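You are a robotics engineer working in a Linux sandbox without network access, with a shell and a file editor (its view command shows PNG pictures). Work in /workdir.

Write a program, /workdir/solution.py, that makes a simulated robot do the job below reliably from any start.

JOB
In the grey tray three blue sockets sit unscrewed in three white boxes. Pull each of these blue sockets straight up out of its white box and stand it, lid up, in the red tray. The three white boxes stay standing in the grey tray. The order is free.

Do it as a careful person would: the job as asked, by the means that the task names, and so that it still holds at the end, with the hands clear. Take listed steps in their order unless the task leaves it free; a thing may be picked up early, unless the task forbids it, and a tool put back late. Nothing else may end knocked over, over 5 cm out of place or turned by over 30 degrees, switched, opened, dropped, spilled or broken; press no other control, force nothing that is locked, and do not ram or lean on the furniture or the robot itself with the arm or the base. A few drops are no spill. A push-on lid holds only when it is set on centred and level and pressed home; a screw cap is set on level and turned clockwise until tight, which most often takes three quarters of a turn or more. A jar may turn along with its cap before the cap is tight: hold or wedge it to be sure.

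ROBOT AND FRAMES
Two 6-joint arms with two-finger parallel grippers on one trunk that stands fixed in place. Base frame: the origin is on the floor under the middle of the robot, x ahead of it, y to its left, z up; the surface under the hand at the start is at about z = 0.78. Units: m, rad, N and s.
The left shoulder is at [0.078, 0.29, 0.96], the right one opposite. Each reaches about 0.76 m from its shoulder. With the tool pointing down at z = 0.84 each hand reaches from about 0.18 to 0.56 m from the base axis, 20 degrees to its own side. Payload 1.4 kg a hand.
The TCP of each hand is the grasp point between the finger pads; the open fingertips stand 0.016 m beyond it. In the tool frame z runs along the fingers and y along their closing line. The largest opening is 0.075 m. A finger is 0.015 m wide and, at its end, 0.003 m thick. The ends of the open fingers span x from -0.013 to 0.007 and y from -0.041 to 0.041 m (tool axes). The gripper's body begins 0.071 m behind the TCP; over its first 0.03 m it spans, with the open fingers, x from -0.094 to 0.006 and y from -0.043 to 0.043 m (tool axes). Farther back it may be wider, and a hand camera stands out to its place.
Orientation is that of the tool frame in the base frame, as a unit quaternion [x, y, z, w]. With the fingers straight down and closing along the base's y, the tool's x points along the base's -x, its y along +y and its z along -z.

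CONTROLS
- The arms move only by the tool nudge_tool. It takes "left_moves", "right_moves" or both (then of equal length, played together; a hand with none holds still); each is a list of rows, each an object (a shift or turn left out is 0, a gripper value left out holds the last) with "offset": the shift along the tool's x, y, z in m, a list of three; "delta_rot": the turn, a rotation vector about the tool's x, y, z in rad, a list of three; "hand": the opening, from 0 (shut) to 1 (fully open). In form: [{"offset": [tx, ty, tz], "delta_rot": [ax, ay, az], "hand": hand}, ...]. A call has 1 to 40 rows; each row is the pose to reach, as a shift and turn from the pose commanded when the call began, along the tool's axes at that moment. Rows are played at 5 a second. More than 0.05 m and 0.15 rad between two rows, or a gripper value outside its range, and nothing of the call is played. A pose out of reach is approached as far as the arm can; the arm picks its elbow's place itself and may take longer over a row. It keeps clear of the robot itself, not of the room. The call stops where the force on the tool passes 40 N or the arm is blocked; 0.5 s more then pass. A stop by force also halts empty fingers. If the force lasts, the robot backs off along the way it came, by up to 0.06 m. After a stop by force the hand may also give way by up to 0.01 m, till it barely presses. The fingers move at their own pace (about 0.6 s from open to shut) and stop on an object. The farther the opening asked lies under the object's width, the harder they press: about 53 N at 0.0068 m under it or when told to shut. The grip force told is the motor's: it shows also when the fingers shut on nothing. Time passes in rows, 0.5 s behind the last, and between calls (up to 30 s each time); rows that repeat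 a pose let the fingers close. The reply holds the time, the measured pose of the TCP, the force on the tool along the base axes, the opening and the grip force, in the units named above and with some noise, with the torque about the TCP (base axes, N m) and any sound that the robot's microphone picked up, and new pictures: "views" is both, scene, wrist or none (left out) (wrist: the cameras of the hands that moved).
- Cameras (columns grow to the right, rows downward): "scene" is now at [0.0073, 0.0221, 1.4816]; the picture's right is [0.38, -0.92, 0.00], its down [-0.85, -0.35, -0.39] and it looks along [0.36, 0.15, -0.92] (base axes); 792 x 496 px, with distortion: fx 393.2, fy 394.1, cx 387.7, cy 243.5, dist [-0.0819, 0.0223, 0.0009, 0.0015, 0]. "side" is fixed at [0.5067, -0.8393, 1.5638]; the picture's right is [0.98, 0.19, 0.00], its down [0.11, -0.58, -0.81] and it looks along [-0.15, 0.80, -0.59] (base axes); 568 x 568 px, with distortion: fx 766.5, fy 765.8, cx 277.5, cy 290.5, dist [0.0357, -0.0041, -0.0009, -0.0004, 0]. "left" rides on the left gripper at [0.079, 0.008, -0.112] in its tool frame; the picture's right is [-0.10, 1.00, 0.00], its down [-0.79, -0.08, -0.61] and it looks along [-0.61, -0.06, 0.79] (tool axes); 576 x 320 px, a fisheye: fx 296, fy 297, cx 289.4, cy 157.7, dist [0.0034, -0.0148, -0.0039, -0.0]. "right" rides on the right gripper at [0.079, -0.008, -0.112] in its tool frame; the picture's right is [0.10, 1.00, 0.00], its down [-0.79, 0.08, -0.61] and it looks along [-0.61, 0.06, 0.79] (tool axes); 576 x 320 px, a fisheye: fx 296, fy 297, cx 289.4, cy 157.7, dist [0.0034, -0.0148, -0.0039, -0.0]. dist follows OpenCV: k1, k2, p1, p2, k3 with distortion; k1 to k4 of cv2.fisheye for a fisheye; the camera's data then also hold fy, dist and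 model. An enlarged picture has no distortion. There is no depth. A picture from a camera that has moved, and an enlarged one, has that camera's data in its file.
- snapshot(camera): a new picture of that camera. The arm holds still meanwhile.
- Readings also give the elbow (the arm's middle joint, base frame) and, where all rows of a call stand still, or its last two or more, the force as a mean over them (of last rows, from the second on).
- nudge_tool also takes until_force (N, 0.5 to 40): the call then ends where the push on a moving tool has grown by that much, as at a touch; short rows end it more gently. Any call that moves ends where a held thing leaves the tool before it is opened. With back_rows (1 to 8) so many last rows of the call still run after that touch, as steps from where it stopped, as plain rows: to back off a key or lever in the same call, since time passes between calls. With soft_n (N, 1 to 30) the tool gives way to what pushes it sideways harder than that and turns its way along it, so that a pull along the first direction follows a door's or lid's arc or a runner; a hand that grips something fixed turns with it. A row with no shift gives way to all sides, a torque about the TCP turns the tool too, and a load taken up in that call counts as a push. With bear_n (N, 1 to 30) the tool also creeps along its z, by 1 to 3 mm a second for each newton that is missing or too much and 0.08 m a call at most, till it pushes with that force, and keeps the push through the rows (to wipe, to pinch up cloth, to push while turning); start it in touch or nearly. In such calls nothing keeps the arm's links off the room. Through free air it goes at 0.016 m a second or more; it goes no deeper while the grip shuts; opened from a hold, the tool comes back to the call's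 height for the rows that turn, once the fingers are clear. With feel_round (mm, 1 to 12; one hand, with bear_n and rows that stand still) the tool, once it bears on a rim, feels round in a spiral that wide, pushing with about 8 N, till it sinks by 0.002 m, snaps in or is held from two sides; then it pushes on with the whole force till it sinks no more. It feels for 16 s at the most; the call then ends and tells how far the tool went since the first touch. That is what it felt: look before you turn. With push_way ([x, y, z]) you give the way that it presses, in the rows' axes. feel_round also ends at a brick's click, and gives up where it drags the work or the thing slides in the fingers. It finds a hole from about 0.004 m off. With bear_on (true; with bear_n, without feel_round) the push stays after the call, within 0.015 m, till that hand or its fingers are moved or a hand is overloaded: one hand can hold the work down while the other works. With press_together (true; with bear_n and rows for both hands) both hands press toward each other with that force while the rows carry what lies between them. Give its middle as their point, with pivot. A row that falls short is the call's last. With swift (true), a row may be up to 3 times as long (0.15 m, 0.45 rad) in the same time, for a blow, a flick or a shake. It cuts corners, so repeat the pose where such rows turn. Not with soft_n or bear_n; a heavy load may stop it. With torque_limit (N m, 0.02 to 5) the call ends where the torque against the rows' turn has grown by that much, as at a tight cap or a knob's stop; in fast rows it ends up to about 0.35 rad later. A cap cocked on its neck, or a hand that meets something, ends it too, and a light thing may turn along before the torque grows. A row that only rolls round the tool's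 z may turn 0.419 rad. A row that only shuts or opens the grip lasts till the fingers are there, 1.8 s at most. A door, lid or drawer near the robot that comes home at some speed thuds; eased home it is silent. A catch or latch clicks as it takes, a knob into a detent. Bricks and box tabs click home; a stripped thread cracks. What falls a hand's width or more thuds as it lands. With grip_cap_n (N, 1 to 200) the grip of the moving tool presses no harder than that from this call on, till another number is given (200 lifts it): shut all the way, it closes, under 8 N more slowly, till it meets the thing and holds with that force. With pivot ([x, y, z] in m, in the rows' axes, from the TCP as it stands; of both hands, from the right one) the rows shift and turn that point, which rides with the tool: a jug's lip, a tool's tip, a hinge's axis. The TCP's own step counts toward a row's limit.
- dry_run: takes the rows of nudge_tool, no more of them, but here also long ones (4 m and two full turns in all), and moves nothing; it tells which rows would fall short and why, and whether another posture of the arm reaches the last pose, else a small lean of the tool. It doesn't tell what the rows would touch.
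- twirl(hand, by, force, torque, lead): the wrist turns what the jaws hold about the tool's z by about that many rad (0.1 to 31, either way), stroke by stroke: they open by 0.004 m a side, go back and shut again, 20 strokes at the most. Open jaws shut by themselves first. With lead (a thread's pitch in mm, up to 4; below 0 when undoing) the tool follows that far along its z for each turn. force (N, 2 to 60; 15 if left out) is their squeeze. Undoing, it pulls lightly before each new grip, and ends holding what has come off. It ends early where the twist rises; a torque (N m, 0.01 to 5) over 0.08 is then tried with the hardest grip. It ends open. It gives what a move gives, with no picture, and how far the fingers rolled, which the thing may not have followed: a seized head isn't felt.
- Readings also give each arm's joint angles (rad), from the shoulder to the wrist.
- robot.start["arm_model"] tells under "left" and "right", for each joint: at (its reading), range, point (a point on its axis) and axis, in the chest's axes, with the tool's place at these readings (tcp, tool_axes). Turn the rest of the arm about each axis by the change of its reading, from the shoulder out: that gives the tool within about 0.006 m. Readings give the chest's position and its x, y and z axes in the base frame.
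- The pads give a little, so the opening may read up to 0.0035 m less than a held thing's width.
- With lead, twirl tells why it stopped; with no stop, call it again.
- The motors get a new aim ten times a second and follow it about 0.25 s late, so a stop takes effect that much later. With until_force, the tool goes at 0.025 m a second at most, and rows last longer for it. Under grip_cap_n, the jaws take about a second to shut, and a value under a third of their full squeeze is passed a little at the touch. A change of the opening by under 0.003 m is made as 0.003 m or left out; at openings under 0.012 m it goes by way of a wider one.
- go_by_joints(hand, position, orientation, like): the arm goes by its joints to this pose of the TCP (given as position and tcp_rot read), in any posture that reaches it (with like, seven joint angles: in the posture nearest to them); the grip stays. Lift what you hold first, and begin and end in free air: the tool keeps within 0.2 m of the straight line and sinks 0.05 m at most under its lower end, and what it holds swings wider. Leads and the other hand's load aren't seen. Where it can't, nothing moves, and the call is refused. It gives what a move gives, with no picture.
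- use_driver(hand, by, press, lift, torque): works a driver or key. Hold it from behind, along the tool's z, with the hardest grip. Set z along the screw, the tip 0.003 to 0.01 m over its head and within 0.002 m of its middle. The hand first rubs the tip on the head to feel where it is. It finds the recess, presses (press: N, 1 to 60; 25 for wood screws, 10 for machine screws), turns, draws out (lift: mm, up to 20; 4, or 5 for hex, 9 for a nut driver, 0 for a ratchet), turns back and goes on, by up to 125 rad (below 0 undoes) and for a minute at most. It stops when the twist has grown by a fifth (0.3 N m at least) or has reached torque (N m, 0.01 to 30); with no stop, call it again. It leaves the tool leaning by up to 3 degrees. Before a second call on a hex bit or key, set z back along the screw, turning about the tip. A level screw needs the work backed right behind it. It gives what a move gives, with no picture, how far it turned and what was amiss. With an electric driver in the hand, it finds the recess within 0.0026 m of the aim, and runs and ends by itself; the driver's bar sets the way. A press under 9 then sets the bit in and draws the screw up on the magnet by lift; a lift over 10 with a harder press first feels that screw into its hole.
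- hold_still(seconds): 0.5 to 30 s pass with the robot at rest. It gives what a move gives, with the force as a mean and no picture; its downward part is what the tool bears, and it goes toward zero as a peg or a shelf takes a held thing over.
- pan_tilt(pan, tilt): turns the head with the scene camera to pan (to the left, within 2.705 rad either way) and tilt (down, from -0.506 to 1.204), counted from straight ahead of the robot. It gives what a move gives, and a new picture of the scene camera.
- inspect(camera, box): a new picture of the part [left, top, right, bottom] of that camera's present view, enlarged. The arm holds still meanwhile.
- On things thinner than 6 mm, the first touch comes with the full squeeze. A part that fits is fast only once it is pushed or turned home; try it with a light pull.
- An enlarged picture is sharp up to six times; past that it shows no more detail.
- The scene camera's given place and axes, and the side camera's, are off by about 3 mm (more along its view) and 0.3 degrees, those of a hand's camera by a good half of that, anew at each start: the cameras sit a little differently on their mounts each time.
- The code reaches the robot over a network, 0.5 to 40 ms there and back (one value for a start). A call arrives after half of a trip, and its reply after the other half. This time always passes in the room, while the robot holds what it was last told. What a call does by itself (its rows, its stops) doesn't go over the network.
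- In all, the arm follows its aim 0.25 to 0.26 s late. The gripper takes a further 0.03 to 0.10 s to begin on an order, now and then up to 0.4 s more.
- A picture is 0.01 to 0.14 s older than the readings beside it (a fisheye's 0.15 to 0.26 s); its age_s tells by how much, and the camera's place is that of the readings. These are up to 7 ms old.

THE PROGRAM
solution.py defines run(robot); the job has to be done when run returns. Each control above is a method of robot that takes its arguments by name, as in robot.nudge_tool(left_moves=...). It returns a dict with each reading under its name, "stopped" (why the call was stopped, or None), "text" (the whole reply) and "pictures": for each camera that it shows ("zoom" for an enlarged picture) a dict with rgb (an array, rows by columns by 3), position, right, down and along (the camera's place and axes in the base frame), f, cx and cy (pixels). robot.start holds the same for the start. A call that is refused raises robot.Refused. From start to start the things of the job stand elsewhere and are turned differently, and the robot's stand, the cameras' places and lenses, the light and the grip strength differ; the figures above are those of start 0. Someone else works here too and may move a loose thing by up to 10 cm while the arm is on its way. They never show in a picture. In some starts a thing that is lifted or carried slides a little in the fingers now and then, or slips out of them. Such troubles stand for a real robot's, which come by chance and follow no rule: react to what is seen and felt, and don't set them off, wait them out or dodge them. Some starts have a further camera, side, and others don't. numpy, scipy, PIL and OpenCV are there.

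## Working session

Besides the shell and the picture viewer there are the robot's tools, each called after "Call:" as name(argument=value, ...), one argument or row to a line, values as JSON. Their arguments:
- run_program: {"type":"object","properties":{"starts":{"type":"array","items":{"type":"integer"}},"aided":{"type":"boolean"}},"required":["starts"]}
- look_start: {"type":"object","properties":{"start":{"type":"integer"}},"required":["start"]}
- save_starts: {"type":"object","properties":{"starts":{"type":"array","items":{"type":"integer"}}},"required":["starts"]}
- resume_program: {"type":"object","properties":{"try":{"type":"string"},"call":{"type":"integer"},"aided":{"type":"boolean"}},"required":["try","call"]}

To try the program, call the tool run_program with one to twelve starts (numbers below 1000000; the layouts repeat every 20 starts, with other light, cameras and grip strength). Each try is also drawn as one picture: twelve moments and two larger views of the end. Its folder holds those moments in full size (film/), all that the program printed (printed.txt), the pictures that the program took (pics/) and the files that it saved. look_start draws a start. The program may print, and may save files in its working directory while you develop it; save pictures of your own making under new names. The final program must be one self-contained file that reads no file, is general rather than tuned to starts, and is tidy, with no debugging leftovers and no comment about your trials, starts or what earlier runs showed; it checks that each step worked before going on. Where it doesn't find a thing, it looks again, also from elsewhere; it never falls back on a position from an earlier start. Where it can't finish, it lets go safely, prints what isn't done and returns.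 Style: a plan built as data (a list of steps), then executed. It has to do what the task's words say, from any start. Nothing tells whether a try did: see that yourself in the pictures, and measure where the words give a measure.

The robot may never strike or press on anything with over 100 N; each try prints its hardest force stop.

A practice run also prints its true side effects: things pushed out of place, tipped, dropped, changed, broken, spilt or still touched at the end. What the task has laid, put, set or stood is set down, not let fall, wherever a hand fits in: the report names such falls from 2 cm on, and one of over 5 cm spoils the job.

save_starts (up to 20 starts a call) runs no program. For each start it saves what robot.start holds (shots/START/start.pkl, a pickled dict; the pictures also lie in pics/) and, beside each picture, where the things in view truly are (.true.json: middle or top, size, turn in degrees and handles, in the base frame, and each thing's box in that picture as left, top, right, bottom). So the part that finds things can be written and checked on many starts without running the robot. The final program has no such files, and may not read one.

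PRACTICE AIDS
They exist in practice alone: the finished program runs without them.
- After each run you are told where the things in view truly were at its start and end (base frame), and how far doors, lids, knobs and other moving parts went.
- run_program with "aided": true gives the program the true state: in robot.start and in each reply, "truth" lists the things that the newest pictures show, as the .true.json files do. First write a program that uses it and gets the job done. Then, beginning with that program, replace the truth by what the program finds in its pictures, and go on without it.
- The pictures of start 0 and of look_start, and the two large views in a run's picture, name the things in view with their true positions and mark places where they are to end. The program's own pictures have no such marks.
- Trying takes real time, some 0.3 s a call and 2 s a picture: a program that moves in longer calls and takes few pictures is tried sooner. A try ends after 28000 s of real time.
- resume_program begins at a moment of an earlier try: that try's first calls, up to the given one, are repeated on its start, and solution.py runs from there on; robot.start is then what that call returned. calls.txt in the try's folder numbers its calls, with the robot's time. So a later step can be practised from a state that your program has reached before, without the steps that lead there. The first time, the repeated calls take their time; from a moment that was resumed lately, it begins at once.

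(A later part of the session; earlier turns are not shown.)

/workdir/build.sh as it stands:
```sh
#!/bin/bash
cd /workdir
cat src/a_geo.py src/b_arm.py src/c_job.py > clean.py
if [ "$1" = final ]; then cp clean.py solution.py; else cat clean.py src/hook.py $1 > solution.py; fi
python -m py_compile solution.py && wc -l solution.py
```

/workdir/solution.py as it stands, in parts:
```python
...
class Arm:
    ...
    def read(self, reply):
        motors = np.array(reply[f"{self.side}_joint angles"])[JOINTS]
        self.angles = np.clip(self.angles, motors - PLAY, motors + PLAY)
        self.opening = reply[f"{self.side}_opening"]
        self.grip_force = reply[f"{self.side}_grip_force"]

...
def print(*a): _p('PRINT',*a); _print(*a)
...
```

Call:
run_program(
  starts=[228,248,235,261],
)

```text
start 228: the program ran to its end; ended at 191 s after 127 calls; force stops 0; side effects: none; picture: runs/021_start228/film.png
truly, at the start (base frame, m): lidded socket middle [0.539, -0.006, 0.819], turned -90.0 degrees; red reject tray top [0.391, 0.085, 0.783], turned 0.0 degrees; lidded socket middle [0.616, -0.087, 0.819], turned -90.0 degrees; lidded socket middle [0.616, 0.067, 0.819], turned -90.0 degrees; red reject tray middle [0.391, 0.085, 0.795], turned 0.0 degrees; socket lid middle [0.537, -0.006, 0.836], turned to -0.0 degrees (shut 0.0, open 115.0); socket box middle [0.538, -0.01, 0.804], turned -90.0 degrees; socket lid middle [0.614, -0.087, 0.836], turned to -0.0 degrees (shut 0.0, open 115.0); grey parts tray middle [0.58, -0.01, 0.787], turned -90.0 degrees; socket box middle [0.615, -0.085, 0.804], turned -90.0 degrees; socket lid middle [0.614, 0.067, 0.836], turned to -0.0 degrees (shut 0.0, open 115.0); socket box middle [0.615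, 0.065, 0.804], turned -90.0 degrees; cross-head screwdriver middle [0.67, 0.334, 0.792], turned -96.0 degrees
truly, at the end (base frame, m): lidded socket middle [0.441, 0.061, 0.801], turned -89.0 degrees; red reject tray top [0.391, 0.085, 0.783], turned 0.0 degrees; lidded socket middle [0.392, 0.102, 0.801], turned -59.0 degrees; lidded socket middle [0.344, 0.062, 0.801], turned -90.0 degrees; socket lid middle [0.39, 0.1, 0.818], turned to -0.0 degrees (shut 0.0, open 115.0); socket lid middle [0.342, 0.062, 0.818], turned to -0.0 degrees (shut 0.0, open 115.0); red reject tray middle [0.391, 0.085, 0.795], turned 0.0 degrees; socket lid middle [0.439, 0.061, 0.818], turned to -0.0 degrees (shut 0.0, open 115.0); parts scale tare button middle [0.639, -0.42, 0.799], slid to -0.0 (shut 0.0, open 0.002); socket box middle [0.538, -0.01, 0.804], turned -90.0 degrees; cross-head screwdriver middle [0.67, 0.334, 0.792], turned -96.0 degrees; socket box middle [0.615, -0.085, 0.804], turned -90.0 degrees
truly, parts that move: socket lid turns from 0 (shut) to 115 (open) degrees: -0 at the start, -0 to -0 on the way, -0 at the end; socket lid turns from 0 (shut) to 115 (open) degrees: -0 at the start, -0 to -0 on the way, -0 at the end; socket lid turns from 0 (shut) to 115 (open) degrees: -0 at the start, -0 to -0 on the way, -0 at the end; parts scale tare button slides from 0 (shut) to 2 (open) mm: -0 at the start, -0 to -0 on the way, -0 at the end; gasket carton right flap turns from -90 (shut) to 0 (open) degrees: 0 at the start, 0 to 0 on the way, 0 at the end; gasket carton front flap turns from -90 (shut) to 8 (open) degrees: 8 at the start, 8 to 8 on the way, 8 at the end; socket lid turns from 0 (shut) to 115 (open) degrees: -0 at the start, -0 to -0 on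 the way, -0 at the end; socket lid turns from 0 (shut) to 115 (open) degrees: -0 at the start, -0 to -0 on the way, -0 at the end
Done: the 3 sockets stand in the red tray.

start 248: the program ran to its end; ended at 197 s after 131 calls; force stops 0; side effects: none; picture: runs/021_start248/film.png
truly, at the start (base frame, m): lidded socket middle [0.539, -0.006, 0.819], turned -90.0 degrees; red reject tray top [0.391, 0.085, 0.783], turned 0.0 degrees; lidded socket middle [0.616, -0.087, 0.819], turned -90.0 degrees; lidded socket middle [0.616, 0.067, 0.819], turned -90.0 degrees; red reject tray middle [0.391, 0.085, 0.795], turned 0.0 degrees; socket lid middle [0.537, -0.006, 0.836], turned to -0.0 degrees (shut 0.0, open 115.0); socket box middle [0.538, -0.01, 0.804], turned -90.0 degrees; socket lid middle [0.614, 0.067, 0.836], turned to -0.0 degrees (shut 0.0, open 115.0); socket box middle [0.615, 0.065, 0.804], turned -90.0 degrees; grey parts tray middle [0.58, -0.01, 0.787], turned -90.0 degrees; socket lid middle [0.614, -0.087, 0.836], turned to -0.0 degrees (shut 0.0, open 115.0); socket box middle [0.615, -0.085, 0.804], turned -90.0 degrees; cross-head screwdriver middle [0.67, 0.334, 0.792], turned -96.0 degrees
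truly, at the end (base frame, m): lidded socket middle [0.441, 0.061, 0.801], turned -90.0 degrees; red reject tray top [0.391, 0.085, 0.783], turned 0.0 degrees; lidded socket middle [0.342, 0.061, 0.801], turned -90.0 degrees; lidded socket middle [0.393, 0.101, 0.801], turned -122.0 degrees; socket lid middle [0.391, 0.102, 0.818], turned to -0.0 degrees (shut 0.0, open 115.0); socket lid middle [0.34, 0.061, 0.818], turned to -0.0 degrees (shut 0.0, open 115.0); red reject tray middle [0.391, 0.085, 0.795], turned 0.0 degrees; socket lid middle [0.439, 0.061, 0.818], turned to -0.0 degrees (shut 0.0, open 115.0); parts scale tare button middle [0.639, -0.42, 0.799], slid to -0.0 (shut 0.0, open 0.002); cross-head screwdriver middle [0.67, 0.334, 0.792], turned -96.0 degrees; socket box middle [0.538, -0.01, 0.804], turned -90.0 degrees; socket box middle [0.615, -0.085, 0.804], turned -90.0 degrees; socket box middle [0.615, 0.065, 0.804], turned -90.0 degrees
truly, parts that move: socket lid turns from 0 (shut) to 115 (open) degrees: -0 at the start, -0 to -0 on the way, -0 at the end; socket lid turns from 0 (shut) to 115 (open) degrees: -0 at the start, -0 to -0 on the way, -0 at the end; socket lid turns from 0 (shut) to 115 (open) degrees: -0 at the start, -0 to -0 on the way, -0 at the end; parts scale tare button slides from 0 (shut) to 2 (open) mm: -0 at the start, -0 to -0 on the way, -0 at the end; gasket carton right flap turns from -90 (shut) to 0 (open) degrees: 0 at the start, 0 to 0 on the way, 0 at the end; gasket carton front flap turns from -90 (shut) to 8 (open) degrees: 8 at the start, 8 to 8 on the way, 8 at the end; socket lid turns from 0 (shut) to 115 (open) degrees: -0 at the start, -0 to -0 on the way, -0 at the end; socket lid turns from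 0 (shut) to 115 (open) degrees: -0 at the start, -0 to -0 on the way, -0 at the end
Done: the 3 sockets stand in the red tray.

start 235: the program ran to its end; ended at 186 s after 126 calls; force stops 0; side effects: none; picture: runs/021_start235/film.png
truly, at the start (base frame, m): lidded socket middle [0.539, 0.094, 0.819], turned -90.0 degrees; red reject tray top [0.393, 0.102, 0.783], turned -82.0 degrees; lidded socket middle [0.616, 0.013, 0.819], turned -90.0 degrees; lidded socket middle [0.616, 0.167, 0.819], turned -90.0 degrees; red reject tray middle [0.393, 0.102, 0.795], turned -82.0 degrees; socket lid middle [0.537, 0.094, 0.836], turned to -0.0 degrees (shut 0.0, open 115.0); socket box middle [0.538, 0.09, 0.804], turned -90.0 degrees; socket lid middle [0.614, 0.167, 0.836], turned to -0.0 degrees (shut 0.0, open 115.0); socket lid middle [0.614, 0.013, 0.836], turned to -0.0 degrees (shut 0.0, open 115.0); grey parts tray middle [0.58, 0.09, 0.787], turned -90.0 degrees; socket box middle [0.615, 0.015, 0.804], turned -90.0 degrees; socket box middle [0.615, 0.165, 0.804], turned -90.0 degrees
truly, at the end (base frame, m): lidded socket middle [0.424, 0.058, 0.801], turned -82.0 degrees; red reject tray top [0.393, 0.102, 0.783], turned -82.0 degrees; lidded socket middle [0.41, 0.153, 0.801], turned -82.0 degrees; lidded socket middle [0.376, 0.1, 0.801], turned -111.0 degrees; socket lid middle [0.408, 0.153, 0.818], turned to -0.0 degrees (shut 0.0, open 115.0); socket lid middle [0.375, 0.1, 0.818], turned to -0.0 degrees (shut 0.0, open 115.0); red reject tray middle [0.393, 0.102, 0.795], turned -82.0 degrees; socket lid middle [0.422, 0.058, 0.818], turned to -0.0 degrees (shut 0.0, open 115.0); socket box middle [0.538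, 0.091, 0.804], turned -90.0 degrees; parts scale tare button middle [0.639, -0.32, 0.799], slid to -0.0 (shut 0.0, open 0.002); socket box middle [0.615, 0.165, 0.804], turned -90.0 degrees; grey parts tray middle [0.58, 0.09, 0.787], turned -90.0 degrees; cross-head screwdriver middle [0.67, 0.434, 0.792], turned -96.0 degrees
truly, parts that move: socket lid turns from 0 (shut) to 115 (open) degrees: -0 at the start, -0 to -0 on the way, -0 at the end; socket lid turns from 0 (shut) to 115 (open) degrees: -0 at the start, -0 to -0 on the way, -0 at the end; socket lid turns from 0 (shut) to 115 (open) degrees: -0 at the start, -0 to -0 on the way, -0 at the end; parts scale tare button slides from 0 (shut) to 2 (open) mm: -0 at the start, -0 to -0 on the way, -0 at the end; gasket carton right flap turns from -90 (shut) to 0 (open) degrees: 0 at the start, 0 to 0 on the way, 0 at the end; gasket carton front flap turns from -90 (shut) to 8 (open) degrees: 8 at the start, 8 to 8 on the way, 8 at the end; socket lid turns from 0 (shut) to 115 (open) degrees: -0 at the start, -0 to -0 on the way, -0 at the end; socket lid turns from 0 (shut) to 115 (open) degrees: -0 at the start, -0 to -0 on the way, -0 at the end
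Done: the 3 sockets stand in the red tray.

start 261: the program ran to its end; ended at 162 s after 111 calls; force stops 0; side effects: none; picture: runs/021_start261/film.png
truly, at the start (base frame, m): lidded socket middle [0.489, 0.094, 0.819], turned -90.0 degrees; red reject tray top [0.355, 0.173, 0.783], turned 100.0 degrees; lidded socket middle [0.566, 0.013, 0.819], turned -90.0 degrees; lidded socket middle [0.566, 0.167, 0.819], turned -90.0 degrees; red reject tray middle [0.355, 0.173, 0.795], turned 100.0 degrees; socket lid middle [0.487, 0.094, 0.836], turned to -0.0 degrees (shut 0.0, open 115.0); socket box middle [0.488, 0.09, 0.804], turned -90.0 degrees; socket lid middle [0.564, 0.167, 0.836], turned to -0.0 degrees (shut 0.0, open 115.0); socket box middle [0.565, 0.165, 0.804], turned -90.0 degrees; grey parts tray middle [0.53, 0.09, 0.787], turned -90.0 degrees; socket lid middle [0.564, 0.013, 0.836], turned to -0.0 degrees (shut 0.0, open 115.0); socket box middle [0.565, 0.015, 0.804], turned -90.0 degrees; cross-head screwdriver middle [0.62, 0.434, 0.792], turned -96.0 degrees; parts scale tare button middle [0.589, -0.32, 0.799], slid to -0.0 (shut 0.0, open 0.002)
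truly, at the end (base frame, m): lidded socket middle [0.386, 0.13, 0.801], turned -80.0 degrees; red reject tray top [0.355, 0.173, 0.783], turned 100.0 degrees; lidded socket middle [0.371, 0.225, 0.801], turned -80.0 degrees; lidded socket middle [0.339, 0.171, 0.801], turned -112.0 degrees; socket lid middle [0.369, 0.224, 0.818], turned to -0.0 degrees (shut 0.0, open 115.0); socket lid middle [0.337, 0.172, 0.818], turned to -0.0 degrees (shut 0.0, open 115.0); red reject tray middle [0.355, 0.173, 0.795], turned 100.0 degrees; socket lid middle [0.384, 0.129, 0.818], turned to -0.0 degrees (shut 0.0, open 115.0); parts scale tare button middle [0.589, -0.32, 0.799], slid to -0.0 (shut 0.0, open 0.002); socket box middle [0.488, 0.09, 0.804], turned -90.0 degrees; socket box middle [0.565, 0.165, 0.804], turned -90.0 degrees; cross-head screwdriver middle [0.62, 0.434, 0.792], turned -96.0 degrees; grey parts tray middle [0.53, 0.09, 0.787], turned -90.0 degrees; parts scale middle [0.675, -0.265, 0.789], turned -90.0 degrees; screw middle [0.63, 0.571, 0.824], turned 91.0 degrees; bin for finished sockets middle [0.68, -0.455, 0.842], turned -90.0 degrees
truly, parts that move: socket lid turns from 0 (shut) to 115 (open) degrees: -0 at the start, -0 to -0 on the way, -0 at the end; socket lid turns from 0 (shut) to 115 (open) degrees: -0 at the start, -0 to -0 on the way, -0 at the end; socket lid turns from 0 (shut) to 115 (open) degrees: -0 at the start, -0 to -0 on the way, -0 at the end; parts scale tare button slides from 0 (shut) to 2 (open) mm: -0 at the start, -0 to -0 on the way, -0 at the end; gasket carton right flap turns from -90 (shut) to 0 (open) degrees: 0 at the start, 0 to 0 on the way, 0 at the end; gasket carton front flap turns from -90 (shut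) to 8 (open) degrees: 8 at the start, 8 to 8 on the way, 8 at the end; socket lid turns from 0 (shut) to 115 (open) degrees: -0 at the start, -0 to -0 on the way, -0 at the end; socket lid turns from 0 (shut) to 115 (open) degrees: -0 at the start, -0 to -0 on the way, -0 at the end
Done: the 3 sockets stand in the red tray.
```

```bash
cd /workdir; for f in runs/021_*/trace.txt; do echo $f; grep -E "see_tray" $f | awk '{printf "%s %s %s %s|",$3,$4,$5,$6} END{print ""}'; grep -E "MISS|PRINT|^calls" $f | tr '\n' ' '; echo; grep ^survey $f | tail -1; done
```

```text
runs/021_start228/trace.txt
0.31 [-4.3 7.3 1.7|0.34 [2.6 -2.8 -0.4|0.29 [-0.1 0.0 -0.6|0.32 [0.1 0.7 1.0|0.26 [-3.8 -3.6 -0.9|0.36 [-3.3 -2.0 -2.2|0.51 [3.2 0.2 0.8|0.76 [-0.5 0.7 -0.6|0.53 [-0.3 -0.2 0.1|0.25 [4.4 10.0 2.0|0.27 [-1.4 -1.0 -0.1|0.3 [0.2 -0.1 -1.2|0.37 [0.8 -0.1 1.6|
  MISS [-0.5 0.1 0.1 -0.0 0.0 0.2]   MISS [0.7 0.1 0.2 0.1 0.4 0.1]   MISS [-0.0 -0.7 -0.7 0.4 -0.4 0.6] PRINT Done: the 3 sockets stand in the red tray. calls 127 cpu 47 time [191.2] 
survey tray [389.7 81.3 810 0.1] waiting [] standing [[-48.1 -23.2 -3 0.3] [0.4 16.3 -3 31.2] [50.1 -24.4 -3 -178.9]]
runs/021_start235/trace.txt
0.42 [-1.3 -3.7 0.0|0.34 [-0.6 -0.1 -0.9|0.39 [0.3 -0.6 0.7|0.42 [-0.7 0.5 0.0|0.3 [-2.5 -1.9 -0.5|0.31 [2.0 3.3 -0.0|0.25 [-0.9 -0.3 -1.6|0.29 [0.2 -1.1 0.5|0.26 [1.2 -1.2 0.1|0.26 [0.1 0.3 0.5|0.41 [-0.2 0.2 -0.9|0.47 [-0.5 -1.5 0.0|
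  MISS [0.8 0.9 -0.0 0.0 -0.0 0.1]   MISS [0.4 0.2 0.9 0.4 -0.8 -0.1]   MISS [0.7 -0.7 0.6 -0.1 -0.1 -0.0] PRINT Done: the 3 sockets stand in the red tray. calls 126 cpu 42 time [185.8] 
survey tray [393.9 104.2 810 98.2] waiting [] standing [[48.6 -23.7 -3 -90.3] [0.6 17.2 -3 -119.3] [-47.8 -23.9 -3 -89.9]]
runs/021_start248/trace.txt
0.31 [-6.0 5.7 -1.0|0.34 [4.1 -2.9 0.3|0.29 [0.0 0.6 -0.4|0.34 [-0.6 0.4 0.6|0.26 [-9.2 11.4 -0.7|0.36 [-2.3 0.9 -0.8|0.55 [-1.2 -0.6 -0.9|0.75 [0.4 -1.2 -0.1|0.73 [-0.3 0.2 0.0|0.27 [4.1 -1.9 1.3|0.27 [2.0 1.0 -0.3|0.35 [-1.5 -0.9 -1.1|0.37 [-0.1 -0.1 0.1|
  MISS [-0.2 0.4 1.3 0.1 -0.1 0.2]   MISS [0.9 -1.2 -1.3 0.4 1.5 -0.0]   MISS [0.1 -0.0 -0.1 -0.1 0.1 0.1] PRINT Done: the 3 sockets stand in the red tray. calls 131 cpu 48 time [196.9] 
survey tray [391.1 89.9 810 -180.0] waiting [] standing [[49.5 24.3 -3 -179.5] [-49.5 24.2 -3 179.6] [-1.7 -17.1 -3 148.4]]
runs/021_start261/trace.txt
0.47 [1.3 -0.7 -0.9|0.39 [-0.2 0.6 0.7|0.42 [0.6 -0.3 0.3|0.46 [-0.3 0.4 -0.4|0.31 [-2.5 -2.7 -0.1|0.32 [1.0 -1.3 -0.5|0.33 [0.4 0.3 0.5|0.38 [-0.6 1.2 -0.8|0.25 [1.6 1.8 -0.6|0.27 [-0.2 0.3 0.0|0.46 [1.4 -0.7 0.5|0.47 [-0.8 -0.3 -1.0|
  MISS [-0.7 -0.1 0.4 0.4 0.2 -0.0]   MISS [0.7 -0.6 0.1 0.1 -0.3 -0.1]   MISS [0.2 -0.7 0.7 -0.2 0.0 -0.2] PRINT Done: the 3 sockets stand in the red tray. calls 111 cpu 41 time [161.9] 
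survey tray [354.3 177.0 810 99.8] waiting [] standing [[48.7 -24.8 -3 -90.4] [-48.3 -23.0 -3 89.9] [1.5 16.7 -3 -122.0]]
```

```bash
cd /workdir; for s in 228 248; do awk '/^LOWER/{n++} n==2' runs/021_start$s/trace.txt | awk '/^CONFIRM/{exit} 1' | grep -v "!!" | cut -c1-130 | sed 's/ fr .*//'; echo; done
```

```text
LOWER call 64 
  glide 65 l [1.1 0.2 1.7 -0.2 -0.1 -0.0]
  see_tray 66 0.51 [3.2 0.2 0.8 -0.5 0.3 0.3]
  see_socket 67 [0.62 0.63 0.62 0.63] [0.0 0.0 -0.1 -0.0 0.0 -0.0] tip [-0.7 -0.1  4.9]
STAND call 67 [-48.4 -23.3 -3 0.2]
  glide 68 l [0.8 -0.8 1.5 -0.3 -0.2 0.1]
  see_tray 69 0.76 [-0.5 0.7 -0.6 -0.2 -0.0 -0.2]
  glide 70 l [0.3 -0.2 0.1 -0.4 -0.2 -0.0]
RELEASE call 70 
  fingers 0.054 0.054 0.0
  see_socket 72 [0.59 0.59 0.24 0.24] [1.6 -0.3 0.4 -0.0 1.9 0.7] tip [-2.3  0.1  5.3]
GRIP call 72 'left' 'tilt' 40 'yaw' 180
  see_socket 73 [0.56 0.57 0.56 0.57] [-0.1 -0.0 0.0 0.0 -0.0 0.0] tip [-2.2  0.1  5.3]
  trim x 3 [0.0 -0.2 0.2 -0.0 -0.3 0.1]
  fingers 0 0.043 52.2
  glide 78 l [-0.0 0.1 -0.0 -0.0 -0.0 0.0]
  see_socket 79 [0.71 0.71 0.2 0.2] [-1.5 0.1 -0.6 -0.5 -1.9 -0.8] tip [ 1.4 -0.   7.1]
STAND call 79 [-47.3 -23.5 -3 0.2]
  glide 80 l [-1.7 0.7 -1.2 0.2 0.1 -0.1]
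  trim x 1 [0.3 -0.5 -0.6 -0.2 -0.3 -0.2]
  see_tray 82 0.53 [-0.3 -0.2 0.1 0.0 0.0 -0.2]
  glide 83 l [0.4 -0.4 0.6 -0.1 -0.1 -0.1]
  fingers 0.054 0.054 0.1
  see_socket 85 [0.76 0.76 0.73 0.73] [1.1 -0.4 0.5 -0.0 0.3 0.0] tip [0.2 0.8 6.1]
  fingers 0.075 0.075 0.0
  MISS [0.7 0.1 0.2 0.1 0.4 0.1]

LOWER call 68 
  glide 69 r [1.2 -0.0 0.1 -0.0 0.1 -0.0]
  see_tray 70 0.55 [-1.2 -0.6 -0.9 0.5 0.2 -0.1]
  see_socket 71 [0.71 0.71 0.7 0.71] [-0.0 -0.0 -0.0 0.0 0.0 -0.0] tip [0.4 0.1 7.1]
STAND call 71 [48.5 23.1 -3 -179.4]
  glide 72 r [0.2 1.0 -0.2 0.0 -0.2 -0.1]
  see_tray 73 0.75 [0.4 -1.2 -0.1 0.5 -0.1 -0.3]
  glide 74 r [0.3 -0.7 0.3 0.1 -0.2 -0.1]
RELEASE call 74 
  fingers 0.054 0.0541 0.0
  see_socket 76 [0.7 0.66 0.36 0.33] [2.2 -0.6 -0.6 1.0 1.6 0.1] tip [-1.6  0.5  7.9]
GRIP call 76 'right' 'tilt' 37 'yaw' 180
  see_socket 77 [0.71 0.68 0.71 0.68] [0.0 -0.0 -0.0 -0.0 -0.0 0.0] tip [-1.6  0.5  7.9]
  trim x 1 [0.2 -1.2 0.5 0.2 0.2 -0.0]
  fingers 0 0.0428 52.3
  glide 80 r [0.8 1.5 1.2 0.5 -0.3 0.0]
  see_socket 81 [0.73 0.73 0.25 0.24] [-2.0 0.9 0.3 -0.2 -1.9 0.1] tip [1.5 0.2 5.9]
STAND call 81 [47.4 23.7 -3 -179.4]
  glide 82 r [0.9 1.2 2.4 0.1 -0.1 -0.1]
  see_tray 83 0.73 [-0.3 0.2 0.0 0.3 -0.0 0.2]
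  trim x 1 [-0.4 -0.4 -1.9 -0.0 0.1 0.1]
  glide 85 r [0.6 0.7 1.2 0.2 -0.1 -0.0]
  fingers 0.054 0.0541 0.1
  see_socket 87 [0.72 0.68 0.4 0.34] [1.6 -0.4 -0.5 0.6 1.4 -0.1] tip [-0.5 -0.1  5.2]
  fingers 0.075 0.0751 0.0
  MISS [0.9 -1.2 -1.3 0.4 1.5 -0.0]
```

```bash
cd /workdir; ./build.sh final; cp solution.py good_v2.py; python - <<'E'
import ast,re
s=open('/workdir/solution.py').read(); t=ast.parse(s)
names=[n.name for n in ast.walk(t) if isinstance(n,(ast.FunctionDef,ast.ClassDef))]+[x.id for n in t.body if isinstance(n,ast.Assign) for x in n.targets if isinstance(x,ast.Name)]
print('unused',[n for n in names if len(re.findall(r'\b'+n+r'\b',s))<2], 'longest',max(map(len,s.splitlines())))
print([l.strip() for l in s.splitlines() if 'print(' in l or 'import' in l])
E
```

```text
1407 solution.py
unused [] longest 109
['import itertools', 'from dataclasses import dataclass', 'import cv2', 'import numpy as np', 'from scipy.ndimage import map_coordinates', 'from scipy.optimize import minimize', 'from scipy.spatial.transform import Rotation', 'print(f"Looking again: {trouble}.")', 'print(f"The hands could not be cleared: {trouble}.")', 'print(f"Not done: {missing} of the {SOCKETS} sockets were not stood in the red tray." if missing']
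```

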